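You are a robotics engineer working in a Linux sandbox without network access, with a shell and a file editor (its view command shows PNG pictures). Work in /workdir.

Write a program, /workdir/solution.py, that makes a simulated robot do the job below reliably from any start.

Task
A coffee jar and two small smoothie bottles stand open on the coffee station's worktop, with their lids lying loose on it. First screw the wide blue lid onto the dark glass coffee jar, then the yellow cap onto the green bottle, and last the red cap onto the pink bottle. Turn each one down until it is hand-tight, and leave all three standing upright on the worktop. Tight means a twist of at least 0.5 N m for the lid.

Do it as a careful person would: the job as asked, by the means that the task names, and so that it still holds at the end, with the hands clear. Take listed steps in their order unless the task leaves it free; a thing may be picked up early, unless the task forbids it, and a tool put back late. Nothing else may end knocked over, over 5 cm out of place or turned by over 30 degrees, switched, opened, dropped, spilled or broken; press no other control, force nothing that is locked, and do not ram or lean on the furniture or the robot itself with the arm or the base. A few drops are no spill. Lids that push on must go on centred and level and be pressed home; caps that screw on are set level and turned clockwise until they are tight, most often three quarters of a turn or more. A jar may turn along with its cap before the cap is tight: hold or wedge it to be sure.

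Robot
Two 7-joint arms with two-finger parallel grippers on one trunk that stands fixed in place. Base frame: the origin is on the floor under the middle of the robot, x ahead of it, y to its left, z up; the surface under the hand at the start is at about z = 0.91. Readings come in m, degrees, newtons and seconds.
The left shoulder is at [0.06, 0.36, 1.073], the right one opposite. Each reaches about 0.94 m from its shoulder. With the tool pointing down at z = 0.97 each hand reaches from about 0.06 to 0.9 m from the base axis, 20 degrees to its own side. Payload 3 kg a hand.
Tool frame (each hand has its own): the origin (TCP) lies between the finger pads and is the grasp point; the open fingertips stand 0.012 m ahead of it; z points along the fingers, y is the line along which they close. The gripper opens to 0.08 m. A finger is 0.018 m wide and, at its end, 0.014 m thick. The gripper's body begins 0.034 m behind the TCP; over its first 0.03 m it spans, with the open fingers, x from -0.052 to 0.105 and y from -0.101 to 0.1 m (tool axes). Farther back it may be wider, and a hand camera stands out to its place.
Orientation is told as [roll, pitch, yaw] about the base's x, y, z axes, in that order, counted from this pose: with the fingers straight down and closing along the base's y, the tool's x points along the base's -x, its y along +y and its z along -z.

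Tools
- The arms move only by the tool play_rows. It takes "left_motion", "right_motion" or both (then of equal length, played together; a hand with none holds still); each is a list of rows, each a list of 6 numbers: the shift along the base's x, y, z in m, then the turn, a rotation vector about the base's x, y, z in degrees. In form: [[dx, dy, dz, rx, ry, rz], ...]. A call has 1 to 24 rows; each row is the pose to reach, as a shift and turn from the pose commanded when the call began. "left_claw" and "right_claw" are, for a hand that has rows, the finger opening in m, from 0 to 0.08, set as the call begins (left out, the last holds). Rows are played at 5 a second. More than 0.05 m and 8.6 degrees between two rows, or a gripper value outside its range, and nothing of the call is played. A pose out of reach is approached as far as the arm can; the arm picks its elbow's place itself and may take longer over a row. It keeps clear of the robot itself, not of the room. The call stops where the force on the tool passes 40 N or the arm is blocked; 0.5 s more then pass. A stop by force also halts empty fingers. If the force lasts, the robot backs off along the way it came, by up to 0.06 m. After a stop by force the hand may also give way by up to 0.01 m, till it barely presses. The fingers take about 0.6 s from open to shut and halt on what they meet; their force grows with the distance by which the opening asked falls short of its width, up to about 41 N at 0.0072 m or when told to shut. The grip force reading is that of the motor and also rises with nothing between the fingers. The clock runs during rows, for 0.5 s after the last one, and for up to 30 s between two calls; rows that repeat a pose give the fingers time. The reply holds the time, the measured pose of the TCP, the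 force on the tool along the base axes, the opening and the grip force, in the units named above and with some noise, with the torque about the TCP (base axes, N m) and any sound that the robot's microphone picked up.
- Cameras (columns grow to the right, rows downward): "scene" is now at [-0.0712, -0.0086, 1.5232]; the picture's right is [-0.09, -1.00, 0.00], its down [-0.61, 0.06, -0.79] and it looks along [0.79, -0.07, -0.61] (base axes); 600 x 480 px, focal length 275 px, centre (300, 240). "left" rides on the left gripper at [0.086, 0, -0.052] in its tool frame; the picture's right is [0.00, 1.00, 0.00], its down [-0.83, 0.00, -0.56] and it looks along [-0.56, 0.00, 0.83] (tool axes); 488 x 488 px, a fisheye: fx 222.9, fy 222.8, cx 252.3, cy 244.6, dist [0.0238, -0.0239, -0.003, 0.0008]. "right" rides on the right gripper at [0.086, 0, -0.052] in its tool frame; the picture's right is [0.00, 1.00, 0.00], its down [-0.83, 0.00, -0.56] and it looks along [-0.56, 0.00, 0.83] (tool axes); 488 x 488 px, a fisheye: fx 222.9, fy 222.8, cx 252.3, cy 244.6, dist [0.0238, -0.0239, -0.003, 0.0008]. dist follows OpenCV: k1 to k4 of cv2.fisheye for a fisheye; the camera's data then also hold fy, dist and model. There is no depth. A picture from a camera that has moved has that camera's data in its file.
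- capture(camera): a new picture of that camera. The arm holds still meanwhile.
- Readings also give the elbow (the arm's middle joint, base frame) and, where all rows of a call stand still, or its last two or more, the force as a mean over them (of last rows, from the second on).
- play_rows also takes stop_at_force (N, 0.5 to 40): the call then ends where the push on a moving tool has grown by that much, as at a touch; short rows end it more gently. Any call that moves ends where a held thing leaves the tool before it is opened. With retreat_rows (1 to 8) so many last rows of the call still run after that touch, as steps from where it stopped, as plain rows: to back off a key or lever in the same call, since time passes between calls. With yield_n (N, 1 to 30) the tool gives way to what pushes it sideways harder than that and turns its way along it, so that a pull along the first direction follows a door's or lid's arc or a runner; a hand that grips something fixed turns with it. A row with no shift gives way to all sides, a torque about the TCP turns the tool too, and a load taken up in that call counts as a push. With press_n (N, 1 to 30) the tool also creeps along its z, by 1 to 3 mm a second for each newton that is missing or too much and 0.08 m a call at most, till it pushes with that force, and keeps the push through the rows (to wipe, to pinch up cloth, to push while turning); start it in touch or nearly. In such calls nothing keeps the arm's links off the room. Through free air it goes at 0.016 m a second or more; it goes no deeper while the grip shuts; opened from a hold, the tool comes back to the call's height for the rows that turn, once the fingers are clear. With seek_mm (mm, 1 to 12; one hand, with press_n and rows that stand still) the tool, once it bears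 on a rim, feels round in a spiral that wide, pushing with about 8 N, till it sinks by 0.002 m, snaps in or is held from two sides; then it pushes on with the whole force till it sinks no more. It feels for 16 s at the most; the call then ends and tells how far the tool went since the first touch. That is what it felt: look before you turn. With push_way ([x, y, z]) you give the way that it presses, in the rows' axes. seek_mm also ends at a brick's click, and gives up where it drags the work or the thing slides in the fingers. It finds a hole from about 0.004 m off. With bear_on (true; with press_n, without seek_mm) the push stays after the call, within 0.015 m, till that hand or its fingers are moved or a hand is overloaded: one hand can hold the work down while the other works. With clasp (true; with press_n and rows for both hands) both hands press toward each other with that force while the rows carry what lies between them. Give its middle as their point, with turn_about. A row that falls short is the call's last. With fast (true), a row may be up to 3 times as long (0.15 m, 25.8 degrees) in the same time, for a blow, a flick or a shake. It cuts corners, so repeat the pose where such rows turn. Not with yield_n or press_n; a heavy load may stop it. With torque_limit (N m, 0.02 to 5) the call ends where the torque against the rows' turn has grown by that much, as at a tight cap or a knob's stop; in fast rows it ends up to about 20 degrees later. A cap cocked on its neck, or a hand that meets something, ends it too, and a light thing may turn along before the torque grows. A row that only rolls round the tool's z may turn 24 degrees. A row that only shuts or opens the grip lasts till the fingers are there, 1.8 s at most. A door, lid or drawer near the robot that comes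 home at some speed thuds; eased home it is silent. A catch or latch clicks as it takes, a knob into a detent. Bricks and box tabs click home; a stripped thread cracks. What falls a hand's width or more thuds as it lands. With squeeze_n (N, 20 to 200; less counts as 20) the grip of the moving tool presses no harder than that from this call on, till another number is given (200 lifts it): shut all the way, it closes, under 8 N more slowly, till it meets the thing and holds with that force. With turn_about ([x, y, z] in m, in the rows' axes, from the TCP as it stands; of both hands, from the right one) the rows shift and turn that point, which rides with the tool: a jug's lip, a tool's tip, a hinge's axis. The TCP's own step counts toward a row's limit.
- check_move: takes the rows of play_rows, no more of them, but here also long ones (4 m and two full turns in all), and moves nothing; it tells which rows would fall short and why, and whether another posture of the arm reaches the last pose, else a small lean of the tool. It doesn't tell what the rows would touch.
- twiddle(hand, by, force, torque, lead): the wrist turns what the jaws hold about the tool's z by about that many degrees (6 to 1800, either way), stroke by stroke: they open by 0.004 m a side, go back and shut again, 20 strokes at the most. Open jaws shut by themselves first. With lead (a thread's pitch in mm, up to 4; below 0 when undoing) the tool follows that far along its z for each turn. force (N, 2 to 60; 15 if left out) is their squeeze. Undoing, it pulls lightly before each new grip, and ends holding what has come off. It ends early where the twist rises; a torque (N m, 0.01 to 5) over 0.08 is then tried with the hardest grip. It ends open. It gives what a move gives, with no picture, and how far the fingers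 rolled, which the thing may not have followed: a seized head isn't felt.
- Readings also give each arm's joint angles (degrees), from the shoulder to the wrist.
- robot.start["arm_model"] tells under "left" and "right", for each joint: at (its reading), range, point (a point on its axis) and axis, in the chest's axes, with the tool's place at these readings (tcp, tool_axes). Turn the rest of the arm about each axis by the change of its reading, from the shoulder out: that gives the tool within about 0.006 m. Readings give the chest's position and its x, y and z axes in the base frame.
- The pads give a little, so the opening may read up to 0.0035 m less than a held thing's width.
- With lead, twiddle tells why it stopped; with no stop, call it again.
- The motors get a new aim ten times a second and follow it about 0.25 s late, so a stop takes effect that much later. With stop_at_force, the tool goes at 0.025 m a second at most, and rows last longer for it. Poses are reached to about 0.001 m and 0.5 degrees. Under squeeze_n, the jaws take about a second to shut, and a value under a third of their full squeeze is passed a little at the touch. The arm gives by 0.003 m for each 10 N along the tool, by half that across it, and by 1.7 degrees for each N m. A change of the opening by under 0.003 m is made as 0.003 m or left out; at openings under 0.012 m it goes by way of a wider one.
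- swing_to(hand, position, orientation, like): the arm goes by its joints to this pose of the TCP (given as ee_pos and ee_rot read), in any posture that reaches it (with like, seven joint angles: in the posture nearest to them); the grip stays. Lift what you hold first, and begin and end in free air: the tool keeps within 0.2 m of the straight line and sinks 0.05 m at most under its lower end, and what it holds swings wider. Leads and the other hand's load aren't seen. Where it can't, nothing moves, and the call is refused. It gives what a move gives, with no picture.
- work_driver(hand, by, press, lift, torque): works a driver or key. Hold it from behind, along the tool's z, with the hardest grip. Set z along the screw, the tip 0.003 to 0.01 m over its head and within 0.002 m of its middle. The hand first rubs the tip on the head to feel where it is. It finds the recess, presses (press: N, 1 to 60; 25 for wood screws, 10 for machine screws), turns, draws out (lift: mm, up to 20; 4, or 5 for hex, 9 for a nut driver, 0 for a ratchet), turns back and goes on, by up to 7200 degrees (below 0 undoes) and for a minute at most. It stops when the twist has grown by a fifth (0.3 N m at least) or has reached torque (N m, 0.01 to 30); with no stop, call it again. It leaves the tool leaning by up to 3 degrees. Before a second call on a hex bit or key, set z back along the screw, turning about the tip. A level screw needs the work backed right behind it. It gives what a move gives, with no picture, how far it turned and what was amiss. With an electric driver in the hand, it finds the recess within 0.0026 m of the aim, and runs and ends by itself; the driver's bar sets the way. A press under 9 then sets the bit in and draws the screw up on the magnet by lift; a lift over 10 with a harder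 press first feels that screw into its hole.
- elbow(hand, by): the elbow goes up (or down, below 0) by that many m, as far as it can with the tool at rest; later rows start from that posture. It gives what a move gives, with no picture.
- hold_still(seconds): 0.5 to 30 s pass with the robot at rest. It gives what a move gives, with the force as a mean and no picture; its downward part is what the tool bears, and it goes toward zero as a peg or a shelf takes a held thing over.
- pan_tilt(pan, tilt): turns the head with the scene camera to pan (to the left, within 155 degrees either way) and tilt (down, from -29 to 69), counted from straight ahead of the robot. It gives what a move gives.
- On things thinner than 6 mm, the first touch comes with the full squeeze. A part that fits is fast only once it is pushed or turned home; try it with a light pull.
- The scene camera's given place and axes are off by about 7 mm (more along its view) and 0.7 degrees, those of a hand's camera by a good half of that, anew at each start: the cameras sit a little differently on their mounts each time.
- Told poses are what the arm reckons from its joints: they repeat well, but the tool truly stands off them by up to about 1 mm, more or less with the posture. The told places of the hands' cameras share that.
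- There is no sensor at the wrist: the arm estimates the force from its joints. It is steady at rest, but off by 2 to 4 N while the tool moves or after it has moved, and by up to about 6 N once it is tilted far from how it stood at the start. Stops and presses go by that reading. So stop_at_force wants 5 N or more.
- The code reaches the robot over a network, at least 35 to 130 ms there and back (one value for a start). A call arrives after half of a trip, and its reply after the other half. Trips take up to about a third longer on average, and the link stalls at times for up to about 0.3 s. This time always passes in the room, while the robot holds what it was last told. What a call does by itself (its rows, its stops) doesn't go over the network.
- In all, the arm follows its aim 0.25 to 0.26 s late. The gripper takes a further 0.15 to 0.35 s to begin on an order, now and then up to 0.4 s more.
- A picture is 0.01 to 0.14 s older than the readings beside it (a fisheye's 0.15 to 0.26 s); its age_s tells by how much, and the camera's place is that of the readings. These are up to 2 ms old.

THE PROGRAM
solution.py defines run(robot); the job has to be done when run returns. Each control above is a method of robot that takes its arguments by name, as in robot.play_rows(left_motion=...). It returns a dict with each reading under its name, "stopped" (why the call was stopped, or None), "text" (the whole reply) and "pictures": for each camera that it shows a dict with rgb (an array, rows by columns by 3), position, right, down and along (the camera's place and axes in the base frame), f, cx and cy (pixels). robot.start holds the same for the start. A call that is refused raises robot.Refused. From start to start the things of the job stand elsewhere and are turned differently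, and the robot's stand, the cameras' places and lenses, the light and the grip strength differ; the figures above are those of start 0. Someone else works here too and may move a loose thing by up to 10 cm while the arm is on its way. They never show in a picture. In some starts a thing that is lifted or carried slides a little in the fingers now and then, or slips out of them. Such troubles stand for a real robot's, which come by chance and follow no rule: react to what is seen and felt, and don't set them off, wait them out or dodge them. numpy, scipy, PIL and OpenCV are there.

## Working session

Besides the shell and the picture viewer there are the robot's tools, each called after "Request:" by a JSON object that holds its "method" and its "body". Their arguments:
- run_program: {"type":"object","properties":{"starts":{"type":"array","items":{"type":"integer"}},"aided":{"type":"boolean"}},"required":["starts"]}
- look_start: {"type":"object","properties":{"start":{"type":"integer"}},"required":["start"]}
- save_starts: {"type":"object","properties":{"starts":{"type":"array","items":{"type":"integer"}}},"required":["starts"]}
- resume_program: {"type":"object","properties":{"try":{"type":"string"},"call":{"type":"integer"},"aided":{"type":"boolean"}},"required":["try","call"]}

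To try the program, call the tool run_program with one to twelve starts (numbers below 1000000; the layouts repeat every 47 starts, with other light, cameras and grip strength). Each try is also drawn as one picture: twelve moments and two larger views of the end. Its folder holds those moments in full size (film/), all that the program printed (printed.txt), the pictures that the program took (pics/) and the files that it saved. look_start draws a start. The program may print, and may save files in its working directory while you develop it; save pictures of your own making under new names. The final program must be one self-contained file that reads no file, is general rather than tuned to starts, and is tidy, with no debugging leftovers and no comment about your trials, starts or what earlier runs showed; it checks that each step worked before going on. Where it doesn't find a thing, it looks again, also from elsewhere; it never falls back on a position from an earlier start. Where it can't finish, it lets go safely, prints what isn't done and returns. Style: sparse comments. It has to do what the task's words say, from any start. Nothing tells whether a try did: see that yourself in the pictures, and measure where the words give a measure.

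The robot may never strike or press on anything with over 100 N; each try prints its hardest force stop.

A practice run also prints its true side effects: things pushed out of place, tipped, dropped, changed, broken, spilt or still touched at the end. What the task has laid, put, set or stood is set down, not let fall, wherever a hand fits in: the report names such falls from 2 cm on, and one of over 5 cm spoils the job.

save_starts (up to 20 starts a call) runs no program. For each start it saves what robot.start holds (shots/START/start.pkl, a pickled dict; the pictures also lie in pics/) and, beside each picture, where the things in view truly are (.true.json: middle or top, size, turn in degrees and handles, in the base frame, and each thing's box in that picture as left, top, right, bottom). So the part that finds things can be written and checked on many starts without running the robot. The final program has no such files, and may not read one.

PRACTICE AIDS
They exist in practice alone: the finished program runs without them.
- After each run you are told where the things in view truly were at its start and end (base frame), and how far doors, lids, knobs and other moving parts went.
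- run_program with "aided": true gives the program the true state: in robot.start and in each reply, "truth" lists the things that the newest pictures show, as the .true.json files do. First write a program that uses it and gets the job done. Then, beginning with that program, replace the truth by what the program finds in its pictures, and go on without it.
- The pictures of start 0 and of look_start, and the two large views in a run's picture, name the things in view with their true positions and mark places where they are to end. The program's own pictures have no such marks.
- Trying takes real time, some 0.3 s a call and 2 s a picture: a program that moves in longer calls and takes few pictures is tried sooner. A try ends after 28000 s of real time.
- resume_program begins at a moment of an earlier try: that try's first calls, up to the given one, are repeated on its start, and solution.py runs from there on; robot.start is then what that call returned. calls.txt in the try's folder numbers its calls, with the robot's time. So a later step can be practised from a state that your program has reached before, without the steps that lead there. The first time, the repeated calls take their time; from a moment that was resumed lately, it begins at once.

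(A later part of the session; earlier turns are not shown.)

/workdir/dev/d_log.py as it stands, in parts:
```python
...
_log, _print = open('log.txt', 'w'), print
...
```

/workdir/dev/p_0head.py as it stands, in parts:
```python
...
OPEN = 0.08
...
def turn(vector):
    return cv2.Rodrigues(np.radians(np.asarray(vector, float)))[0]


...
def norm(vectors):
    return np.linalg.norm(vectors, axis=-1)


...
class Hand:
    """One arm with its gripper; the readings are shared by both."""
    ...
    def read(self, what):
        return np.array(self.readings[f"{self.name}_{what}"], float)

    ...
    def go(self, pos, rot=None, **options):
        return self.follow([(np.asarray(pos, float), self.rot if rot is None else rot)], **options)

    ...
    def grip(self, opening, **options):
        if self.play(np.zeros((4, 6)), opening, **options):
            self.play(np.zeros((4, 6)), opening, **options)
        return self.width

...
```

```bash
cd /workdir; cat dev/p_1view.py; cat dev/p_2plan.py
```

```text
CELL = 0.002
GRID_X, GRID_Y = np.meshgrid(np.arange(0.36, 1.1, CELL), np.arange(-0.6, 0.6, CELL), indexing="ij")
GRID = np.dstack([GRID_X, GRID_Y])
CORNER = GRID[0, 0]


def blur(image, sigma):
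    return cv2.GaussianBlur(np.asarray(image, np.float32), (0, 0), sigma)


def pick(image, column, row, outside=0.0):
    """Samples an image at fractional pixels, given in arrays of any shape."""
    flat = [np.asarray(a, np.float32).reshape(-1, a.shape[-1]) for a in (column, row)]
    values = cv2.remap(image, *flat, cv2.INTER_LINEAR, borderMode=cv2.BORDER_CONSTANT, borderValue=outside)
    return values.reshape(column.shape + image.shape[2:])


def on_map(layer, xy, outside=0.0):
    cells = (np.atleast_2d(xy) - CORNER) / CELL
    return pick(np.asarray(layer, np.float32), cells[..., 1], cells[..., 0], outside)


def likeness(a, b, sigma=3.0):
    """Local correlation of two grain images."""
    return blur(a * b, sigma) / np.sqrt((blur(a * a, sigma) + 4e-4) * (blur(b * b, sigma) + 4e-4))


class View:
    """A picture of a hand camera. The mount holds that camera's six corrections."""

    def __init__(self, picture, mount, hand):
        self.data, self.mount = picture, mount
        self.rgb = np.asarray(picture["rgb"], np.float32)
        self.told = np.array([picture["right"], picture["down"], picture["along"]], float)
        self.lens = np.array([picture["f"], picture["fy"]], float)
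        self.centre = np.array([picture["cx"], picture["cy"]], float)
        rows, columns = np.indices(self.rgb.shape[:2])
        self.clear = (np.hypot(columns - self.centre[0], rows - self.centre[1]) < 0.485 * len(rows)).astype(np.float32)
        palm = np.column_stack(self.pixels(hand.pos + [[0.036, y, -0.034] for y in np.linspace(-0.3, 0.3, 99)] @ hand.rot.T))
        self.clear[rows > np.interp(columns, *palm.T)] = 0
        inner = hand.width / 2 - 0.003
        for side in (1, -1):
            finger = spanned((-0.013, 0.013, inner, inner + 0.022, 0.015), (-0.016, 0.02, inner, inner + 0.05, -0.034))
            self.clear *= 1 - self.cover(hand.pos + finger * [1, side, 1] @ hand.rot.T)
        if hand.gripping:
            ring = (hand.width / 2 + 0.004) * unit(np.arange(0, 360, 20))
            self.clear *= 1 - self.cover(hand.pos + np.array([np.c_[ring, np.full(18, z)] for z in (-0.012, 0.022)]) @ hand.rot.T)

    def pose(self, mount=None):
        mount = self.mount if mount is None else mount
        return self.data["position"] + mount[3:] @ self.told, turn(mount[:3]) @ self.told

    @property
    def eye(self):
        return self.pose()[0]

    def bend(self, angle):
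        return angle * np.polyval([*self.data["dist"][::-1], 1], angle * angle)

    def pixels(self, points):
        eye, axes = self.pose()
        local = (points - eye) @ axes.T
        radius = np.hypot(local[..., 0], local[..., 1]) + 1e-9
        angle = np.arctan2(radius, local[..., 2])
        scale = np.where(angle < 1.4, self.bend(angle), angle) / radius
        return (self.centre[0] + self.lens[0] * scale * local[..., 0],
                self.centre[1] + self.lens[1] * scale * local[..., 1])

    def sample(self, image, points):
        return pick(image, *self.pixels(points))

    def cover(self, points):
        """The pixels of the convex body spanned by the points."""
        corners = np.round(np.column_stack(self.pixels(points.reshape(-1, 3)))).astype(np.int32)
        return cv2.fillConvexPoly(np.zeros(self.rgb.shape[:2], np.float32), cv2.convexHull(corners), 1.0)

    def grain(self):
        """The picture laid onto the worktop's plane: its fine texture, and where that counts."""
        points, height = above(GRID, 0), self.eye[2] - TOP
        columns, rows = self.pixels(points)
        grey = np.log(pick(blur(self.rgb.mean(axis=2), float(np.clip(0.16 / height, 0.5, 1.5))), columns, rows) + 8)
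        valid = (pick(self.clear, columns, rows) > 0.99) & (norm(points - self.eye) ** 2 < 1.25 * height)
        fine, coarse = (blur(grey * valid, sigma) / (blur(valid, sigma) + 1e-6) for sigma in (0.9, 2.8))
        return np.clip(fine - coarse, -0.1, 0.1) * valid, valid


def match_patches(a, b, search):
    """Map places of the patches of a, and where each is found in b."""
    half, pairs = 10, []
    both = cv2.erode((a[1] & b[1]).astype(np.uint8), np.ones((2 * half + 1,) * 2, np.uint8))
    edge = half + search
    for i in range(edge, len(both) - edge, 18):
        for j in edge + 18 * np.flatnonzero(both[i, edge:-edge:18]):
            patch = a[0][i - half:i + half + 1, j - half:j + half + 1]
            if cv2.cornerMinEigenVal(patch, 15)[half, half] < 1e-4:
                continue
            fit = cv2.matchTemplate(b[0][i - edge:i + edge + 1, j - edge:j + edge + 1], patch, cv2.TM_CCOEFF_NORMED)
            _, best, _, (v, u) = cv2.minMaxLoc(fit)
            if best > 0.7 and 0 < u < 2 * search and 0 < v < 2 * search:
                lines = fit[u - 1:u + 2, v], fit[u, v - 1:v + 2]
                fine = [0.5 * (low - high) / (low + high - 2 * mid - 1e-9) for low, mid, high in lines]
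                pairs.append([GRID[i, j], GRID[i, j] + CELL * (np.array([u, v]) - search + fine)])
    return np.array(pairs).reshape(-1, 2, 2)


def calibrate(views, mounts):
    """Corrects the two mounts in place so that all views agree on the worktop."""
    owners = [int(view.mount is mounts[1]) for view in views]
    for search, scale in ((10, 0.003), (3, 0.0008)):
        grains, rays, seen_by = [view.grain() for view in views], [], []
        for both in itertools.combinations(range(len(views)), 2):
            pairs = above(match_patches(grains[both[0]], grains[both[1]], search), 0)
            rays.append(np.stack([(pairs[:, k] - views[n].eye) @ views[n].pose()[1].T for k, n in enumerate(both)], axis=1))
            seen_by.append(np.tile(both, (len(pairs), 1)))
        rays, seen_by = np.concatenate(rays), np.concatenate(seen_by)
        if len(rays) < 100:
            raise Setback("the pictures show too little of the worktop")

        def misfit(x):
            poses = [view.pose(x.reshape(2, 6)[k]) for view, k in zip(views, owners)]
            eyes, axes = (np.array(part)[seen_by] for part in zip(*poses))
            ways = np.einsum("nki,nkij->nkj", rays, axes)
            hits = eyes[..., :2] + ways[..., :2] * ((TOP - eyes[..., 2]) / ways[..., 2])[..., None]
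            return np.r_[(hits[:, 0] - hits[:, 1]).ravel() / scale, x / spread]

        spread = np.tile(np.repeat([1, 0.01], 3), 2)
        mounts[0][:], mounts[1][:] = least_squares(misfit, np.ravel(mounts), loss="cauchy", x_scale=spread, max_nfev=25).x.reshape(2, 6)
    calibrate.res = misfit(np.ravel(mounts))[:-12] * scale #D


STEP = 2 * CELL
PLAN = GRID[::2, ::2]
LEVELS = np.array([0.002, 0.015, 0.026, 0.07, 0.11, 0.125, 0.152, 0.167, 0.2, 0.24])
SPAN = 52
LIFT = 0.006
Route = namedtuple("Route", "hand rot outline costs before")
Carry = namedtuple("Carry", "thing hand rot path")
Plan = namedtuple("Plan", "cost carry turner holder yaw sweeps")


def cell(xy):
    return tuple(np.clip(np.round((xy - CORNER) / STEP).astype(int), 0, np.array(PLAN.shape[:2]) - 1))


def halo(gap):
    """The price of coming that near to a thing."""
    return np.where(gap < 0.002, 30, 3 * np.clip(1 - (gap - 0.002) / 0.018, 0, 1) ** 2).astype(np.float32)


def astray(thing, xy):
    """The price of leaving the thing there, and not where it stood."""
    return 4000 * np.clip(norm(xy - thing.home) - 0.015, 0, None)


def spread(layer, kernel):
    return np.maximum(cv2.filter2D(layer, -1, kernel, borderType=cv2.BORDER_REPLICATE), 0)


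def outline(parts):
    """For each level, the ground covered by what reaches down to it; the TCP is over the middle."""
    kernels = np.zeros((len(LEVELS), 2 * SPAN + 1, 2 * SPAN + 1), np.float32)
    for kernel, height in zip(kernels, LEVELS):
        for points in parts:
            low = points[points[:, 2] < height + 0.005]
            if len(low):
                cv2.fillConvexPoly(kernel, cv2.convexHull(np.round(low[:, 1::-1] / STEP).astype(np.int32) + SPAN), 1.0)
    return kernels


def posed(rot, height, opening):
    return [points @ rot.T + UP * height for points in gripper(opening)]


def wide(shape):
    """The opening with which the fingers come down round a thing."""
    return min(OPEN, shape.width + 0.028)


def grip_height(shape, rot):
    return max(shape.grip, 0.0138 + 0.009 * norm(rot[:2, 2]))


def travel_height(rot):
    return 0.197 - min(points[:, 2].min() for points in posed(rot, 0, OPEN))


class Planner:
    """Chooses grips, places and paths from the things' places and a map of how high the rest may be."""

    def __init__(self, hands, things, hull, edge):
        self.hands, self.things, self.edge = hands, things, edge
        self.rest = np.array([blur(hull[::2, ::2] > below, 1.0) for below in np.r_[0, LEVELS[:-1]]])
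        self.near = {thing: self.around(thing) for thing in things}
        self.holding = outline([points - [back, 0, 0] for points in posed(level(0), HOLD_HEIGHT, OPEN)
                                for back in (0.002, 0.06, 0.12)])
        self.turning = outline([points for yaw in range(-90, 91, 15) for points in posed(downward(yaw), 0.146, OPEN)])

    @staticmethod
    def around(thing):
        distance = norm(PLAN - thing.xy)
        radii = [next((radius for radius, top in thing.shape.tiers if top > below), -1) for below in np.r_[0, LEVELS[:-1]]]
        return np.array([halo(distance - radius) for radius in radii])

    def layers(self, absent):
        return self.rest + sum(self.near[thing] for thing in self.things if thing not in absent)

    @staticmethod
    def risk(layers, kernels):
        return np.max([spread(layer, kernel) for layer, kernel in zip(layers, kernels) if kernel.any()], axis=0)

    @staticmethod
    def window(layers, xy):
        i, j = cell(xy)
        return np.pad(layers, ((0, 0), (SPAN, SPAN), (SPAN, SPAN)), "edge")[:, i:i + 2 * SPAN + 1, j:j + 2 * SPAN + 1]

    @staticmethod
    def in_way(thing, kernels, path):
        """For each place of the thing, its risk to an outline that moves along the path."""
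        marks = np.zeros(PLAN.shape[:2], np.float32)
        marks[tuple(np.transpose([cell(xy) for xy in path]))] = 1
        distance = STEP * np.hypot(*np.indices((33, 33)) - 16)
        swept = [spread(marks, kernels[np.searchsorted(LEVELS, top)][::-1, ::-1].copy()) > 0.5 for _, top in thing.shape.tiers]
        return np.max([spread(np.float32(ground), halo(distance - radius))
                       for ground, (radius, _) in zip(swept, thing.shape.tiers)], axis=0)

    @staticmethod
    def reaches(hand, xy, rot, height):
        slack = [hand.chain.slack(above(xy, z), rot) for z in (height, travel_height(rot))]
        return np.minimum(*slack) > 0.008

    def grips(self, hand, thing, layers, leans):
        """Grips from above, as (cost, yaw, lean, outline), best first."""
        window, found = self.window(layers, thing.xy), []
        for yaw, lean in itertools.product(-hand.side * np.arange(-60, 121, 15), leans):
            rot = downward(yaw, lean)
            height = grip_height(thing.shape, rot)
            if self.reaches(hand, thing.xy, rot, height):
                kernels = outline(posed(rot, height, wide(thing.shape)))
                cost = 3 * (window * kernels).sum(axis=(1, 2)).max() + 0.2 * lean + 0.03 * abs(yaw)
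                found.append((cost, yaw, lean, kernels))
        return sorted(found, key=lambda grip: grip[0])

    def routes(self, thing, absent):
        """The cost of carrying the thing to each place, for the best grips of both hands."""
        layers, found = self.layers([thing, *absent]), []
        disc = np.c_[thing.radius * unit(np.arange(0, 360, 10)), np.zeros(36)]
        for hand in self.hands:
            grips = self.grips(hand, thing, layers, (0, 10, 20, 30, 40) if thing.height > 0.1 else (0, 10, 20))
            upright = [grip for grip in grips if grip[2] < grips[0][2] or abs(grip[1] - grips[0][1]) > 40]
            for cost, yaw, lean, _ in grips[:1] + upright[:1]:
                rot = downward(yaw, lean)
                height = grip_height(thing.shape, rot)
                kernels = outline(posed(rot, height, wide(thing.shape)) + [disc])
                risk = self.risk(layers, kernels) + 1e4 * ~self.reaches(hand, PLAN, rot, height)
                costs, before = cheapest(risk, cell(thing.xy))
                found.append(Route(hand, rot, kernels, cost + costs + 3 * risk, before))
        return found

    @staticmethod
    def carry(thing, route, goal):
        path = [np.ravel_multi_index(goal, PLAN.shape[:2])]
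        while route.before[path[-1]] >= 0:
            path.append(route.before[path[-1]])
        return Carry(thing, route.hand, route.rot, PLAN.reshape(-1, 2)[path[::-1]])

    def work(self, vessel, cap, absent):
        """The best way to close the vessel if the absent things were not there."""
        layers, routes = self.layers([vessel, *absent]), self.routes(vessel, absent)
        if not routes:
            return Plan(np.inf, *[None] * 5)
        depth = PLAN[..., 0] - self.edge
        room = (3 * self.risk(layers[1:], self.holding[1:]) + 3 * self.risk(layers, self.turning)
                + 2e3 * np.clip(0.062 - depth, 0, None) + 1e4 * ((depth < 0.05) | (depth > 0.115)))
        fetch = np.min([route.costs for route in routes], axis=0)
        fetch[cell(vessel.xy)] = -20
        best = Plan(np.inf, *[None] * 5)
        for turner, holder in itertools.permutations(self.hands):
            able = (self.reaches(turner, PLAN, TOOL_DOWN, 0.15) & (holder.side * PLAN[..., 1] < 0.12)
                    & (holder.chain.slack(above(PLAN, HOLD_HEIGHT), level(0)) > 0.04))
            picks = self.grips(turner, cap, self.layers([vessel, cap, *absent]), [0])
            for cost, yaw, _, kernels in picks if cap in self.things and cap not in absent else [(0, 0, 0, 0 * self.turning)]:
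                total = fetch + room + 1e4 * ~able + cost + 3 * self.in_way(vessel, kernels, [cap.xy])
                spot = np.unravel_index(np.argmin(total), total.shape)
                if total[spot] < best.cost:
                    route = min(routes, key=lambda route: route.costs[spot])
                    carry = self.carry(vessel, route, spot)
                    sweeps = [(route.outline, carry.path), (self.holding, carry.path[-1:]),
                              (self.turning, carry.path[-1:]), (kernels, [cap.xy])]
                    best = Plan(total[spot], carry, turner, holder, yaw, sweeps)
        return best

    def clear_away(self, thing, plan, cap):
        """The cost and the carry that take the thing out of the plan's way."""
        depth = PLAN[..., 0] - self.edge
        price = 3 * sum(self.in_way(thing, kernels, path) for kernels, path in plan.sweeps) + 1e4 * (depth < 0.055)
        price += 400 * np.clip(0.16 - depth if thing.height > 0.1 else depth - 0.08, 0, None)
        for other in self.things:
            if other is not thing:
                price += 600 * np.clip(0.12 - norm(PLAN - other.xy), 0, None)
        if thing is cap:
            vessel, layers, picks = plan.carry.thing, self.layers([plan.carry.thing, cap]), []
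            layers = layers + self.around(vessel.at(plan.carry.path[-1]))
            for yaw in -plan.turner.side * np.arange(-45, 121, 45):
                picks.append(self.risk(layers, outline(posed(downward(yaw), cap.shape.grip, wide(cap.shape)))))
            price += 3 * np.min(picks, axis=0) + 1e4 * ~self.reaches(plan.turner, PLAN, TOOL_DOWN, cap.shape.grip)
        if isinstance(thing, Vessel) and thing.tight and thing.home is not None:
            price += np.minimum(astray(thing, PLAN), 150)
        return self.best_carry(thing, price)

    def best_carry(self, thing, price):
        """The cost and the carry to the best place, each place having its price."""
        options = [(np.inf, None)]
        for route in self.routes(thing, []):
            total = route.costs + price
            spot = np.unravel_index(np.argmin(total), total.shape)
            options.append((total[spot], self.carry(thing, route, spot)))
        return min(options, key=lambda option: option[0])

    def resting_place(self, hand, cap):
        """A free place near the middle where the hand can lay the cap down."""
        depth = PLAN[..., 0] - self.edge
        risk = self.risk(self.layers([cap]), outline(posed(TOOL_DOWN, cap.shape.grip, OPEN)))
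        price = 3 * risk + 20 * abs(PLAN[..., 1]) + 100 * abs(depth - 0.09)
        price += 1e4 * ((depth < 0.055) | ~self.reaches(hand, PLAN, TOOL_DOWN, cap.shape.grip))
        return PLAN.reshape(-1, 2)[price.argmin()]

    def put(self, thing, xy):
        thing.xy = xy
        self.near[thing] = self.around(thing)

    def make_room(self, plan, absent):
        """The cost of the work once the absent things are cleared away, and the first of these carries."""
        vessel, places, total, carries = plan.carry.thing, [thing.xy for thing in absent], 0, []
        for _ in absent:
            left = [thing for thing in absent if thing not in [carry.thing for carry in carries]]
            cost, carry = min((self.clear_away(thing, plan, vessel.cap) for thing in left), key=lambda option: option[0])
            total += 150 + cost
            if carry:
                carries.append(carry)
                self.put(carry.thing, carry.path[-1])
        total += self.work(vessel, vessel.cap, []).cost
        for thing, xy in zip(absent, places):
            self.put(thing, xy)
        return total, carries[0] if carries else None

    def next_step(self, vessel):
        """A plan for closing the vessel, and the carry that must first make room for it, if any."""
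        plan = self.work(vessel, vessel.cap, [])
        best = (plan.cost, plan, None)
        others = [thing for thing in self.things if thing is not vessel]
        for count in (1, 2):
            for absent in itertools.combinations(others, count):
                if best[0] < 200 * count:
                    break
                plan = self.work(vessel, vessel.cap, absent)
                if plan.cost + 180 * count < best[0]:
                    cost, carry = self.make_room(plan, absent)
                    best = min(best, (cost, plan, carry), key=lambda option: option[0])
        print("   plan", vessel.name, round(best[0]), best[2] and (best[2].thing.name, best[2].path[-1].round(3))) #D
        if best[0] > 5000:
            raise Setback(f"no safe way to close the {vessel.name} was found")
        return best[1:]

    def homeward(self, vessels):
        """The least cost of putting the vessels back, and the carry with which that begins, if any."""
        best = (sum(astray(vessel, vessel.xy) for vessel in vessels), None)
        for vessel in vessels:
            xy = vessel.xy
            if norm(xy - vessel.home) < 0.035:
                continue
            cost, carry = self.best_carry(vessel, astray(vessel, PLAN) + 1e4 * (PLAN[..., 0] < self.edge + 0.045))
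            if carry and norm(carry.path[-1] - xy) > 0.02:
                self.put(vessel, carry.path[-1])
                cost += self.homeward([other for other in vessels if other is not vessel])[0]
                self.put(vessel, xy)
                best = min(best, (cost, carry), key=lambda option: option[0])
        return best


def cheapest(risk, start):
    """Path costs from the start to every cell, and each cell's forerunner."""
    index = np.arange(risk.size).reshape(risk.shape)
    links = [(index[:-1], index[1:], 1), (index[:, :-1], index[:, 1:], 1),
             (index[:-1, :-1], index[1:, 1:], 1.414), (index[:-1, 1:], index[1:, :-1], 1.414)]
    a, b, length = (np.concatenate([np.broadcast_to(link[k], link[0].shape).ravel() for link in links]) for k in range(3))
    weights = length * (0.3 + 0.25 * (risk.ravel()[a] + risk.ravel()[b]))
    costs, before = dijkstra(sparse.csr_matrix((weights, (a, b)), (risk.size,) * 2), directed=False,
                             indices=index[start], return_predecessors=True)
    return costs.reshape(risk.shape), before
```

```bash
cd /workdir; cat dev/p_3eyes.py; cat dev/d_log.py; cat dev/build.py; cat dev/x6.py; cat dev/tail.sh
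```

```text
# x, y to the hand's own side, height, yaw to its own side, lean
SURVEY = ((0.64, 0.33, 0.32, -70, 0), (0.69, 0.17, 0.30, -100, 0), (0.66, 0.07, 0.28, 25, 0),
          (0.50, 0.06, 0.29, 0, 15), (0.54, 0.26, 0.33, -10, -20))
SURVEY_SHIFTS = ((0, 0), (-0.03, 0.04), (-0.02, -0.04))
RUN = 8


def ramp(values, low, high):
    return np.clip((values - low) / (high - low), 0, 1).astype(np.float32)


def disc(outer, inner=-1.0):
    distance = STEP * np.hypot(*np.indices((41, 41)) - 20)
    kernel = np.float32((distance <= outer) & (distance > inner))
    return kernel / kernel.sum()


def square(reach, step):
    line = np.arange(-reach, reach + step / 2, step)
    return np.array(list(itertools.product(line, line, [0])))


def contour(view, thing):
    """Points a pixel apart on the thing's outline as the view sees it, and the way outward at each."""
    heights = np.linspace(0, thing.height, 60)
    radii = np.interp(heights, *np.transpose(thing.shape.profile))
    scale = 1 / (1 - heights / (view.eye[2] - TOP))
    middles, ways = (thing.xy - view.eye[:2]) * scale[:, None], unit(np.arange(0, 360, 2))
    shadows = middles[:, None] + (radii * scale)[:, None, None] * ways
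    rim = (radii * scale - norm(shadows[:, :, None] - middles)).max(axis=-1) < 1e-5
    i, j = np.array(np.nonzero(rim))[:, np.argsort(np.arctan2(*(shadows[rim] - middles[30]).T))]
    points = above(thing.xy + radii[i, None] * ways[j], heights[i])
    length = np.cumsum(np.minimum(norm(np.diff(np.column_stack(view.pixels(points)), axis=0)), 3))
    even = np.searchsorted(length, np.arange(max(1, length[-1] // RUN) * RUN))
    return points[even], np.c_[ways[j[even]], 0 * even]


def unhidden(view, others):
    return view.clear * np.prod([1 - view.cover(contour(view, other)[0]) for other in others], axis=0, dtype=np.float32)


def nearer(view, thing, others):
    return [other for other in others if norm(other.xy - view.eye[:2]) < norm(thing.xy - view.eye[:2])]


def outline_evidence(view, thing, shifts, others):
    """How well the picture shows the thing's outline, for each shift of the thing."""
    def project(points):
        return np.stack(view.pixels(points), axis=-1)

    def at(image, pixels):
        return pick(image, pixels[..., 0], pixels[..., 1])

    points, ways = contour(view, thing)
    base, pixels = project(points), project(points + shifts[:, None])
    along, outward = project(points + 0.001 * np.cross(ways, UP)) - base, project(points + 0.001 * ways) - base
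    along /= norm(along)[:, None]
    across = along[:, ::-1] * [1, -1]
    millimetre = across * (np.sign((outward * across).sum(axis=1)) * norm(outward))[:, None]
    counts = at(cv2.erode(unhidden(view, nearer(view, thing, others)), np.ones((9, 9))), base[None])[0] > 0.99
    colour, grey = np.log(blur(view.rgb, 0.8) + 12), np.log(blur(view.rgb.mean(axis=2), 0.8) + 10)

    # a step in colour, steady along the outline
    steps = (at(colour, pixels + across) - at(colour, pixels - across)).reshape(len(shifts), -1, RUN, 3).mean(axis=2)
    strength = np.hypot(steps.mean(axis=2), 2 * norm(steps - steps.mean(axis=2, keepdims=True)))
    score = np.repeat(np.sqrt(strength + 0.05), RUN, axis=1)
    # lines that run with the outline, on it and just inside
    gx, gy = cv2.Sobel(grey, -1, 1, 0) / 8, cv2.Sobel(grey, -1, 0, 1) / 8
    lines = np.dstack([gx * gx - gy * gy, 2 * gx * gy]) / (gx * gx + gy * gy + 9e-4)[..., None]
    doubled = np.c_[across[:, 0] ** 2 - across[:, 1] ** 2, 2 * across[:, 0] * across[:, 1]]
    score += sum((at(lines, pixels - k * millimetre) * doubled).sum(axis=2) for k in range(4)) / 4
    # the worktop's speckle outside and none inside
    for k in (1, 2, 3, 4, 5, -1, -2, -3, -4, -5):
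        beside = pixels + k * millimetre
        score += np.sign(k) * np.log(abs(at(grey, beside + 1.5 * along) - at(grey, beside - 1.5 * along)) + 0.04) / 5
    return (score * counts).sum(axis=1)


def refine(views, thing, others, reach):
    """Moves the thing, within that reach, to where its outline fits the views best."""
    views = sorted(views, key=lambda view: norm(view.eye - above(thing.xy, thing.height)))[:8]
    for shifts in (square(reach, 0.0015), square(0.002, 0.0004)):
        score = sum(outline_evidence(view, thing, shifts, others) for view in views)
        thing.xy = thing.xy + shifts[np.argmax(score), :2]


def hollowness(view, cap):
    """How much darker the cap's upper side is inside than at its rim, white glare aside."""
    light = np.log(np.ptp((blur(view.rgb, 0.7) / 255) ** 2.2, axis=2) + 1e-3) / 2.2
    radii = cap.radius - np.arange(0.001, 0.013, 0.0005)
    rings = view.sample(light, above(cap.xy + radii[:, None, None] * unit(np.arange(0, 360, 3)), cap.height))
    sectors = rings.reshape(len(radii), -1, 10).mean(axis=2)
    return np.median((np.maximum.accumulate(sectors) - sectors)[5:].max(axis=0))


class Chart:
    """The worktop as several views show it: its grain, its front edge and how high things on it may be."""

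    def __init__(self, views):
        grains, valid = (np.array(part, np.float32) for part in zip(*[view.grain() for view in views]))
        weights = valid
        for _ in range(3):
            total, count = (grains * weights).sum(axis=0), weights.sum(axis=0)
            alike = valid * [likeness(grain, (total - grain * weight) / (count - weight + 0.2))
                             for grain, weight in zip(grains, weights)]
            weights = np.clip((alike - 0.3) / 0.5, 0.02, 1) * valid
        self.grain = total / (count + 0.2)
        speckle = cv2.cornerMinEigenVal(self.grain, 11)
        speckled = speckle > 0.3 * np.median(speckle[count > 2])
        bare = [self.plain(view, fit) & speckled for view, fit in zip(views, alike)]
        self.known = np.any(bare, axis=0)
        middle = abs(GRID_Y[0]) < 0.3
        self.edge = np.median(GRID_X[np.argmax(blur(self.known, 3)[:, middle] > 0.5, axis=0), 0])
        self.heights = np.full(GRID_X.shape, 0.3, np.float32)
        for height in np.r_[LEVELS[:0:-1], 0.09, 0.05, 0]:
            free = sum(on_map(ground, view.eye[:2] + (GRID - view.eye[:2]) / (1 - height / (view.eye[2] - TOP)))
                       for view, ground in zip(views, bare)) > 0.5
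            self.heights[free] = np.minimum(self.heights[free], height)
        self.heights = cv2.medianBlur(self.heights, 5)

    @staticmethod
    def plain(view, alike):
        """Where the view shows the bare worktop."""
        colour = np.log(blur(view.sample(view.rgb, above(GRID, 0)), 3) + 4)
        colour -= np.median(colour[alike >= min(0.75, alike.max())], axis=0)
        light = colour.mean(axis=2, keepdims=True)
        return (alike > 0.6) & (norm(colour - light) < 0.2) & (light[..., 0] < 0.6)

    def tinted(self, view, tint):
        """How much each pixel has that colour."""
        points = above(GRID[self.known][None, ::20], 0)
        seen = view.sample(view.clear, points) > 0.99
        light = np.median(view.sample(blur(view.rgb, 3), points)[seen], axis=0).max()
        hue, saturation, value = cv2.split(cv2.cvtColor(blur(view.rgb, 1.0) + 2, cv2.COLOR_RGB2HSV))
        return (ramp(tint.spread - abs((hue - tint.hue + 180) % 360 - 180), -3, 3)
                * ramp(saturation - tint.saturation, -0.07, 0.07) * ramp(tint.brightness - value / light, -0.12, 0.12))

    def spot(self, views, thing, height, others):
        """Where the thing's colour best forms a disc at that height: (score, place)."""
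        points, score, count = above(PLAN, height), 0, 1
        inside, around = disc(0.88 * thing.radius), disc(thing.radius + 0.02, thing.radius + 0.004)
        for view in views:
            counts = view.sample(unhidden(view, others), points) * (norm(points - view.eye) < 0.65)
            score += cv2.filter2D(counts * view.sample(self.tinted(view, thing.tint), points), -1, inside - 0.6 * around)
            count += cv2.filter2D(counts, -1, inside)
        score = score / count * (PLAN[..., 0] > self.edge)
        if thing.tint is DARK:
            tall = np.float32(self.heights[::2, ::2] > 0.06)
            score *= 2.5 * np.clip(cv2.filter2D(tall, -1, disc(0.032) - disc(0.07, 0.05)), 0, 1)
        self.second = (score * (norm(PLAN - PLAN.reshape(-1, 2)[score.argmax()]) > 0.05)).max() #D
        return score.max(), PLAN.reshape(-1, 2)[score.argmax()]

    def shares(self, view, thing, others):
        """The shares of the thing's silhouette that have its colour, and that show the worktop instead."""
        inside = cv2.erode(view.cover(contour(view, thing)[0]), np.ones((5, 5))) * unhidden(view, nearer(view, thing, others))
        tint = thing.cap.tint if isinstance(thing, Vessel) and thing.capped else thing.tint
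        tint = tint._replace(saturation=min(tint.saturation, 0.25))  # glare makes it pale
        grain, valid = view.grain()
        known = (view.sample(inside, above(GRID, 0)) > 0.99) & valid & self.known
        return ((inside * self.tinted(view, tint)).sum() / (inside.sum() + 1),
                (likeness(grain, self.grain)[known] > 0.6).sum() / (known.sum() + 200))

    def hull(self, things):
        """How high everything but the things may be."""
        hull = self.heights.copy()
        for thing in things:
            hull[norm(GRID - thing.xy) < thing.radius + 0.012] = 0
        depth = GRID_X - self.edge
        hull = np.minimum(cv2.dilate(hull, np.ones((3, 3))), np.where(depth < 0.27, 0.11, 0.3))
        return np.where(depth < 0.004, 0.001, hull)


class Eyes:
    """Keeps the things' places and the map of the worktop up to date."""

    def __init__(self, robot, hands, vessels):
        self.robot, self.hands, self.vessels = robot, hands, vessels
        self.mounts = {hand: np.zeros(6) for hand in hands}
        self.first = [View(robot.start["pictures"][hand.name], self.mounts[hand], hand) for hand in hands]
        self.shifts = itertools.cycle(SURVEY_SHIFTS)
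        self.chart, self.hull, self.edge, self.missed = None, None, 0.5, {}

    def look(self, hand):
        hand.readings.update(self.robot.hold_still(seconds=0.5))
        return View(self.robot.capture(camera=hand.name)["pictures"][hand.name], self.mounts[hand], hand)

    def survey(self):
        """Looks over the worktop with each hand in turn and finds all things anew."""
        views, self.first, shift = self.first, [], next(self.shifts)
        for hand in self.hands:
            rest = hand.pos, hand.rot
            for x, y, height, yaw, lean in SURVEY:
                place = (np.array([x, y]) + shift) * [1, hand.side]
                if hand.go(above(place, height), downward(hand.side * yaw, lean), step=0.045):
                    raise Setback(f"the {hand.name} hand was stopped while it looked around")
                views.append(self.look(hand))
            hand.go(*rest, step=0.045)
        if self.chart is None:
            calibrate(views, list(self.mounts.values()))
        self.chart = Chart(views)
        self.edge, found = self.chart.edge, []
        for vessel in self.vessels[::-1]:
            capped = self.chart.spot(views, vessel.cap, vessel.kind.shut.tiers[-1][1], [])[0] > 0.45
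            vessel.shape = vessel.kind.shut if capped else vessel.kind.open
            if not capped:
                vessel.turned, vessel.tight = 0, False
            self.find(views, vessel, vessel.cap if capped else vessel, vessel.height if capped else 0.075, found)
            found.append(vessel)
        for vessel in self.vessels:
            if not vessel.capped:
                self.find(views, vessel.cap, vessel.cap, vessel.cap.height, found)
        self.hull = self.chart.hull(standing(self.vessels))

    def find(self, views, thing, mark, height, others):
        """Finds the thing by the colour of the mark, which shows at that height."""
        score, thing.xy = self.chart.spot(views, mark, height, others)
        self.L(thing, score) #D
        if score < 0.33:
            raise Setback(f"the {thing.name} is not in sight")
        refine(views, thing, others, 0.009 if isinstance(mark, Cap) else 0.024)

    def others(self, thing):
        return [other for other in standing(self.vessels) if other is not thing]

    def sighting(self, view, thing):
        """The thing as the view shows it, if that is near its known place."""
        seen = thing.at(thing.xy)
        refine([view], seen, self.others(thing), 0.036)
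        colour, bare = self.chart.shares(view, seen, self.others(thing))
        self.L(thing, 'sight', 1000 * (seen.xy - thing.xy), colour, bare, hollowness(view, seen) if isinstance(thing, Cap) else 0.0) #D
        if norm(seen.xy - thing.xy) < 0.012 and bare < 0.15 and colour > (0.5 if isinstance(thing, Cap) else 0.04):
            return seen
        return None

    def confirm(self, hand, thing):
        """Where the thing is, from one view or if need be a second; no vessel in sight may have gone."""
        for rise in (0, 0.05):
            if rise:
                hand.go(hand.pos + rise * UP)
            view = self.look(hand)
            seen = self.sighting(view, thing)
            gone = [vessel for vessel in self.vessels if vessel is not thing and self.chart.shares(view, vessel, [])[1] > 0.3]
            gone = [other for other in gone + [thing] * (seen is None) if not self.found_again(other)]
            if not gone:
                if isinstance(thing, Cap) and view.eye[2] > TOP + 0.2:
                    thing.upside_down = hollowness(view, seen or thing) > 0.1
                return (seen or thing).xy
        self.missed.update({other: other.xy for other in gone})
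        raise Setback(f"the {gone[0].name} is not where it was")

    def found_again(self, thing):
        """Whether the survey that followed on missing the thing showed it at that very place."""
        return thing in self.missed and norm(self.missed[thing] - thing.xy) < 0.005

    def pinpoint(self, hand, vessel):
        """Fixes the vessel's place from three sides, with the hand over it."""
        views = []
        for yaw in hand.side * np.array([45, -30, -105]):
            hand.go(hand.pos, downward(yaw))
            views.append(self.look(hand))
        refine(views, vessel, self.others(vessel), 0.009)


import pickle
KINDS = ('lid', 'coffee jar', 'smoothie bottle')
def _T(self, tag, hand, thing):
    o = ''
    if 'truth' in hand.readings and TRUTH(tag):
        T = [t for t in hand.robot.capture(camera=hand.name).get('truth') or [] if t['name'] in KINDS]
        o = ' '.join('%s%s y%d t%d' % (t['name'][0], np.round(1000 * (t['centre'] - hand.pos), 1), t['yaw'], t['tilt']) for t in T if norm(t['centre'][:2] - hand.pos[:2]) < 0.03)
    print('%4.0f %s %s %s p%s F%s w%.1f/%.0f %s' % (hand.readings['t'], hand.name[0], thing.name[:3], tag, np.round(hand.pos * 1000, 1), hand.read('force'), hand.width * 1000, hand.read('grasp_force'), o))
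Job.T = _T
TRUTH = lambda tag: tag.split()[0] in ('carried', 'pinpoint', 'over', 'laid', 'holds', 'tight', 'took', 'x')
np.set_printoptions(suppress=True, linewidth=200, formatter={'float': lambda v: '%g' % round(v, 4)})
Job.L = lambda self, text: print(text, end=' ')
Eyes.L = lambda self, thing, *a: print('     eyes', self.count, thing.name[:3], (thing.xy * 1000).round(1), *[np.round(v, 2) if not isinstance(v, str) else v for v in a], '' if len(a) > 1 else 'second %.2f' % self.chart.second)
Eyes.count = -1
def _look(self, hand):
    hand.readings.update(self.robot.hold_still(seconds=0.5))
    r = self.robot.capture(camera=hand.name); pic = r['pictures'][hand.name]; self.count += 1
    rd = {k: v for k, v in hand.readings.items() if k not in ('pictures', 'arm_model', 'truth', 'text')}; rd['claw'] = hand.claw
    with open('looks.pkl', 'ab') as f:
        pickle.dump(dict(cam=hand.name, pic={**pic, 'rgb': cv2.imencode('.png', pic['rgb'])[1]}, truth=r.get('truth'), rd=rd, mount=self.mounts[hand].copy(), things=[(t.name, tuple(t.shape), t.xy) for t in standing(self.vessels)]), f)
    return View(pic, self.mounts[hand], hand)
Eyes.look = _look
_log, _print = open('log.txt', 'w'), print
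def print(*a, **k):
    _print(*a, **k, file=_log, flush=True)
    if str(a[0]).startswith(('Looking again', 'Not done', 'The hands')): _print(' '.join(map(str, a))[:150])
_play = Hand.play
def play(self, rows, claw=None, **o):
    r = _play(self, rows, claw, **o)
    if r and 'stop_at_force' not in o: print('   STOP', self.name, round(self.readings['t']), np.round(self.pos * 1000), r[:200], self.read('force'))
    return r
Hand.play = play
_run = run
def run(robot):
    import traceback, time
    try:
        _run(robot)
    except Exception as e:
        tb = traceback.extract_tb(e.__traceback__)
        print(traceback.format_exc())
        _print('CRASH', repr(e)[:200], [(f.name, f.lineno) for f in tb][-5:])
import sys,re
mode=sys.argv[1]
parts={'aided':['p_0head','p_1view','p_2plan','truthmap','d_trutheyes','p_4job','d_log'],
       'dev':['p_0head','p_1view','p_2plan','p_3eyes','p_4job','d_log'],
       'final':['p_0head','p_1view','p_2plan','p_3eyes','p_4job']}[mode]+sys.argv[2:]
s=''.join(open(f'/workdir/dev/{p}.py').read() for p in parts)
if mode=='final': s=''.join(l for l in s.splitlines(True) if not l.rstrip().endswith('#D'))
compile(s,'solution.py','exec'); open('/workdir/solution.py','w').write(s); print(len(s.splitlines()),'lines')


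def run(robot):
    rd = dict(robot.start); h = Hand(robot, rd, 'right'); h.claw = 0; u = Hand(robot, rd, 'left')
    def S(tag):
        T = [t for t in robot.capture(camera=h.name)['truth'] if t['name'] == 'smoothie bottle' and norm(t['centre'][:2] - np.array([.62, -.02])) < .15]
        _print(tag, 'H w%.1f/%.0f' % (h.width * 1000, h.read('grasp_force')), h.read('force'), 'U w%.1f' % (u.width * 1000), u.read('force'), *['%s y%d t%d' % (((t['centre'] - np.array([.618, -.021, .984])) * 1000).round(0), t['yaw'], t['tilt']) for t in T])
    S('start')
    #EXP
    p, r = h.pos, h.rot
    u.grip(0, squeeze_n=200); u.play([[0, 0, -.003, 0, 0, 0], [0, 0, -.006, 0, 0, 0]]); S('press')
    for w in (0.062, 0.07, OPEN): h.grip(w); S('open')
    for k in range(3): h.play([[0, -.003, 0, 0, 0, 0]]); S('side')
    h.play([[0, .005, 0, 0, 0, 0], [0, .009, 0, 0, 0, 0]]); S('centre')
    for k in range(3): h.play([[.002, 0, 0, 0, 0, 0]]); S('fwd')
#!/bin/bash
# usage: tail.sh dir pattern n_before n_after
grep -v "^[0-9]*:" runs/$1/log.txt | sed 's/^[-0-9. ]* \([0-9]* [lr] ... carried\)/\1/' | grep -m${5:-1} -B$3 -A$4 "$2" | cut -c1-190
```

```bash
cd /workdir; for d in runs/027_start*; do echo $d; grep -B1 " tight " $d/log.txt | grep -v "^--" | grep -v " tight " | sed -E 's/^.*(( [0-9]+:-?[0-9.]+){9}) +[0-9]+ ([lr]) (...) stroke drop ([-0-9.]+).*$/\3 \4 \1 drop \5/' | cut -c1-170; done 2>&1 | head -70
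```

```text
runs/027_start0
r blu  252:0.27 255:0.30 258:0.47 261:0.48 264:0.49 267:0.57 270:0.67 273:0.65 276:1.30 drop 1.03
l yel  258:0.32 261:0.41 264:0.43 267:0.59 270:0.67 273:0.69 276:0.66 279:0.72 282:0.64 drop 0.67
l red  216:0.12 225:0.04 234:0.06 243:0.06 252:0.40 255:0.58 258:0.68 261:0.79 264:0.87 drop 0.88
runs/027_start10
279:1.38  298 r blu stroke drop 1.43 p[678.9 -13.9 1068.2] F[-0.9 0.4 1] w79.7/0 
r yel  246:0.07 255:0.23 258:0.29 261:0.34 264:0.37 267:0.53 270:0.53 273:0.68 276:0.95 drop 1.01
l red  234:-0.13 243:-0.12 252:0.34 255:0.41 258:0.39 261:0.63 264:0.73 267:0.79 270:0.91 drop 0.99
runs/027_start11
r blu  252:0.29 255:0.35 258:0.53 261:0.47 264:0.50 267:0.51 270:0.69 273:0.65 276:0.88 drop 0.67
279:1.33  654 l yel stroke drop 1.32 p[623.7 246.6 1057.4] F[-1.1 -0.9 1.4] w67.3/0 
l red  225:0.06 234:0.06 243:0.08 252:0.40 255:0.44 258:0.54 261:0.65 264:0.79 267:0.94 drop 0.93
runs/027_start12
279:1.22  326 r blu stroke drop 1.43 p[623.3 35.5 1067.8] F[0.3 1.1 -0.8] w79.9/0 
r yel  255:0.41 258:0.27 261:0.41 264:0.48 267:0.60 270:0.68 273:0.72 276:0.69 279:0.86 drop 0.91
l red  255:0.39 258:0.47 261:0.50 264:0.41 267:0.55 270:0.56 273:0.62 276:0.76 279:0.87 drop 1.12
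runs/027_start13
279:1.34  333 r blu stroke drop 1.29 p[623.7 -12.1 1067.4] F[0.5 1.2 0.2] w80.0/0 
279:1.17  614 l yel stroke drop 1.22 p[623.9 32.1 1057.1] F[1.4 0.3 1.6] w67.4/0 
l red  231:-0.17 240:-0.13 249:0.12 258:0.39 261:0.43 264:0.35 267:0.67 270:0.78 273:0.86 drop 0.93
runs/027_start14
279:1.25  394 r blu stroke drop 1.30 p[676 -63.9 1067.7] F[1 2.4 -0.2] w79.8/0 
runs/027_start2
runs/027_start20
r blu  216:0.02 225:-0.01 234:-0.05 243:-0.06 252:0.19 261:0.40 264:0.51 267:0.51 270:0.55 drop 0.80
r yel  216:0.03 225:0.03 234:0.01 243:0.00 252:0.19 261:0.38 264:0.44 267:0.49 270:0.52 drop 0.65
l red  252:0.27 255:0.35 258:0.43 261:0.56 264:0.62 267:0.66 270:0.63 273:0.61 276:0.52 drop 0.65
runs/027_start4
279:1.06  359 r blu stroke drop 1.10 p[621.9 -64.2 1068.6] F[1.5 -0.2 0.1] w79.8/0 
288:0.44 291:0.21 294:0.27 297:0.58 300:0.52 303:0.38 306:0.68 309:0.82  683 r yel stroke drop 0.95 p[625.4 115.1 1056.8] F[0.5 0 -0.1] w67.3/0 
r red  234:0.05 243:0.05 252:0.37 255:0.46 258:0.53 261:0.60 264:0.59 267:0.77 270:0.87 drop 0.77
runs/027_start5
369:0.39 372:0.46 375:0.50 378:0.49 381:0.59 384:0.22 387:0.38 390:0.82  357 r blu stroke drop 0.91 p[574.5 -62.6 1066.3] F[-0.4 -0.2 -1.4] w79.9/0 
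l yel  243:0.07 252:0.20 261:0.38 264:0.51 267:0.59 270:0.61 273:0.64 276:0.72 279:0.84 drop 0.74
279:0.66 282:0.73 285:0.80  902 r red stroke drop 0.87 p[618.6 -99.9 1057.6] F[-1.3 0.9 -0.9] w67.3/0 
runs/027_start6
279:0.93  399 r blu stroke drop 1.01 p[624.5 37 1067.4] F[0.9 -0.1 0.4] w79.8/0 
l yel  255:0.38 258:0.47 261:0.50 264:0.52 267:0.55 270:0.60 273:0.76 276:0.75 279:0.81 drop 0.79
279:0.75 282:0.93  924 l red stroke drop 0.83 p[619.8 -20.4 1056.2] F[-1.2 -0.2 0.8] w67.5/0 
runs/027_start7
279:1.01  471 l blu stroke drop 1.05 p[628.5 37.9 1067.3] F[-0.5 1.6 0.5] w80.0/0 
291:0.72 294:0.71 297:0.79 300:0.87  936 r yel stroke drop 0.89 p[627.6 -291.5 1056.8] F[0 -0.9 -1] w67.5/0 
l red  216:0.06 225:0.04 234:0.10 243:0.15 252:0.43 255:0.49 258:0.61 261:0.74 264:0.81 drop 0.82
```

```bash
cd /workdir; for d in runs/027_start*; do echo $d; grep " holds " $d/log.txt | cut -c1-170; done 2>&1 | head -70; cat runs/027_start6/printed.txt | head -30
```

```text
runs/027_start0
 301 l cof holds p[569.3 -11.4 971.9] F[0.8 -2.2 1.1] w74.2/41 c[7.7 0.4 19.1] y-89 t0 l[7.7 0.4 94.1] y121 t0
 902 r gre holds p[572.9 29.7 972.1] F[-0.1 2.6 -2.7] w53.4/41 s[0.1 -0.7 11.9] y180 t0 l[0.1 -0.7 84.9] y-39 t0
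1171 r pin holds p[622.7 -40.2 972.2] F[-1.3 0.6 -2] w52.8/40 s[1.3 0.2 11.8] y157 t0 l[1.3 0.2 84.8] y132 t0
runs/027_start10
 220 l cof holds p[669.9 -13.4 973] F[-1.3 -0.9 5.2] w73.7/40 c[7.1 -0.6 18] y94 t0 l[7.1 -0.6 93] y125 t0
 502 l gre holds p[675.6 29.9 971.9] F[0.2 -1.2 2.4] w52.9/40 s[3.4 -0.9 12.1] y-54 t0 l[3.4 -0.9 85.1] y28 t0
 818 r pin holds p[686.7 -48.4 972.3] F[-1.1 -0.3 -0.2] w51.6/40 s[0.3 -0.6 11.7] y15 t0 l[0.3 -0.6 84.7] y99 t0
runs/027_start11
 296 l cof holds p[618.2 12.1 972.6] F[1 0.6 -2.5] w72.2/39 c[10.8 0.9 20.4] y168 t0 l[10.8 0.9 95.4] y150 t0
 573 r gre holds p[621.7 247.1 971.9] F[-1.1 3.4 0.2] w53.0/39 s[1.3 -0.1 12.1] y157 t0 l[1.3 -0.1 85.1] y30 t0
 874 r pin holds p[621.6 -118.5 972.5] F[-0.1 2.8 0.2] w53.3/38 s[3.4 -0.5 11.5] y157 t0 l[3.4 -0.5 84.5] y-150 t0
runs/027_start12
 249 l cof holds p[615 35 971.5] F[-1.3 -0.5 1.5] w72.3/27 c[7 -1 20.5] y104 t0 l[7 -1 94.5] y120 t0
 553 l gre holds p[620.6 -297.6 971.7] F[-2 1.4 2.6] w53.1/26 s[1.4 -0.4 12.3] y-109 t0 l[1.4 -0.4 85.3] y90 t0
 841 r pin holds p[673.3 3.9 972.3] F[3.8 3.3 2.3] w53.8/27 s[-0.3 0.1 11.7] y-26 t0 l[-0.3 0.1 84.7] y90 t0
runs/027_start13
 260 l cof holds p[616.1 -12.3 972] F[-0.9 -0.4 -0.1] w72.0/38 c[7.9 -0.7 19] y163 t0 l[7.9 -0.7 94] y121 t0
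 542 r gre holds p[621.5 32 971.9] F[1.1 -1.6 1.4] w52.6/38 s[1.5 0 12.1] y-19 t0 l[1.5 0 85.1] y30 t0
 902 r pin holds p[671.8 -49.1 972.1] F[1.3 -1.4 0.7] w53.1/38 s[2.2 0.1 11.9] y-36 t0 l[2.2 0.1 84.9] y89 t0
runs/027_start14
 313 l cof holds p[668.1 -64.5 972.1] F[2.4 3.1 0.2] w72.6/45 c[8.9 -0.5 18.9] y38 t0 l[8.9 -0.5 93.9] y120 t0
runs/027_start2
runs/027_start20
 243 l cof holds p[671.9 -14.3 971.8] F[-3.3 0.9 1.3] w74.2/36 c[8.1 0.3 19.2] y123 t0 l[8.1 0.3 94.2] y120 t0
 512 l gre holds p[672.2 30.4 972.6] F[-1.8 1.4 2.3] w52.4/36 s[1.8 0.6 11.4] y-137 t0 l[1.8 0.6 84.4] y27 t0
 802 r pin holds p[672.9 212.5 971.8] F[-1.7 -1.1 4.6] w52.2/36 s[0.1 0.5 12.2] y-45 t0 l[0.1 0.5 85.2] y30 t0
runs/027_start4
 279 l cof holds p[614.4 -63.6 972.5] F[-3.1 4.4 -1.7] w71.4/35 c[8.6 -0.4 19.5] y-135 t0 l[8.6 -0.4 93.5] y124 t0
 590 l gre holds p[623.6 115 972.1] F[-2.9 4 -1.6] w53.6/35 s[2.4 0 11.9] y-118 t0 l[2.4 0 84.9] y100 t0
 897 l pin holds p[673.2 -99.3 972.1] F[-2.4 4.6 -1.7] w53.2/35 s[1.8 0.3 11.9] y67 t0 l[1.8 0.3 84.9] y91 t0
runs/027_start5
 253 l cof holds p[566.7 -62.8 971.7] F[1 1.6 1.5] w73.9/34 c[7.3 -0.2 20.3] y86 t0 l[7.3 -0.2 95.3] y120 t0
 570 r gre holds p[576.2 154.9 971.9] F[-1.2 -2.5 1.4] w53.5/33 s[2.8 0.1 12.1] y126 t0 l[2.8 0.1 85.1] y90 t0
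 823 l pin holds p[617.5 -100 972.4] F[-0.1 0.6 1] w53.5/34 s[0.5 0 11.6] y87 t0 l[0.5 0 84.6] y0 t0
runs/027_start6
 320 l cof holds p[616.9 36.9 971.7] F[-3.2 -0.7 0.8] w72.0/34 c[8.1 0.1 19.3] y76 t0 l[8.1 0.1 94.3] y120 t0
 606 r gre holds p[623.6 250.7 972.9] F[-2.6 -1 -0.5] w53.4/33 s[-0.6 0.3 11.1] y-178 t0 l[-0.6 0.3 84.1] y90 t0
 843 r pin holds p[618.1 -21.4 971.6] F[-2.5 0 0.2] w53.4/33 s[-0.1 0.4 12.4] y58 t0 l[-0.1 0.4 85.4] y30 t0
runs/027_start7
 398 r cof holds p[620.2 37.1 971.8] F[0.9 -0.8 -0.3] w72.2/34 c[5.8 -0.1 20.2] y-75 t0 l[5.8 -0.1 95.2] y43 t0
 846 l gre holds p[626.5 -291.9 972.1] F[-2.2 0.9 -0.7] w53.0/34 s[0.5 -0.1 11.9] y155 t0 l[0.5 -0.1 84.9] y78 t0
1213 r pin holds p[633.5 -115.2 971.9] F[1.3 0 0.3] w53.0/34 s[-0.5 0.2 12.1] y6 t0 l[-0.5 0.2 85.1] y-159 t0
Looking again: the pink bottle is not where it was
Looking again: the pink bottle is not in sight
Looking again: the pink bottle is not in sight
Looking again: the pink bottle is not in sight
Looking again: the pink bottle is not in sight
Looking again: the pink bottle is not in sight
Looking again: the pink bottle is not in sight
Looking again: the pink bottle is not in sight
Looking again: the pink bottle is not in sight
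Looking again: the pink bottle is not in sight
Not done: the red cap on the pink bottle
```

```bash
cd /workdir; cat > dev/x7.py <<'EOF'


def run(robot):
    rd = dict(robot.start); h = Hand(robot, rd, 'right'); h.claw = 0; u = Hand(robot, rd, 'left')
    def S(tag):
        T = [t for t in robot.capture(camera=h.name)['truth'] if t['name'] == 'smoothie bottle' and norm(t['centre'][:2] - np.array([.62, -.02])) < .15]
        _print(tag, 'w%.1f' % (h.width * 1000), h.read('force'), 'Tz%.2f' % h.read('ft_torque')[2], *['%s y%d t%d' % (((t['centre'] - np.array([.618, -.021, .984])) * 1000).round(0), t['yaw'], t['tilt']) for t in T])
    S('start')
    p, r = h.pos, h.rot
    u.grip(0, squeeze_n=200); S('grip')
    for w in (0.060, 0.066): h.grip(w); S('open')
    c = np.array([0, -0.027, 0])
    for a in (6, 12, 18, 0, -6, -12, -18, 0):
        R = turn([0, 0, a])
        st = h.go(p + c - R @ c, R @ r); S('yaw %d %s' % (a, st and st[:30]))
    h.grip(OPEN); S('open')
EOF
python dev/build.py dev x7
```

```text
1308 lines
```

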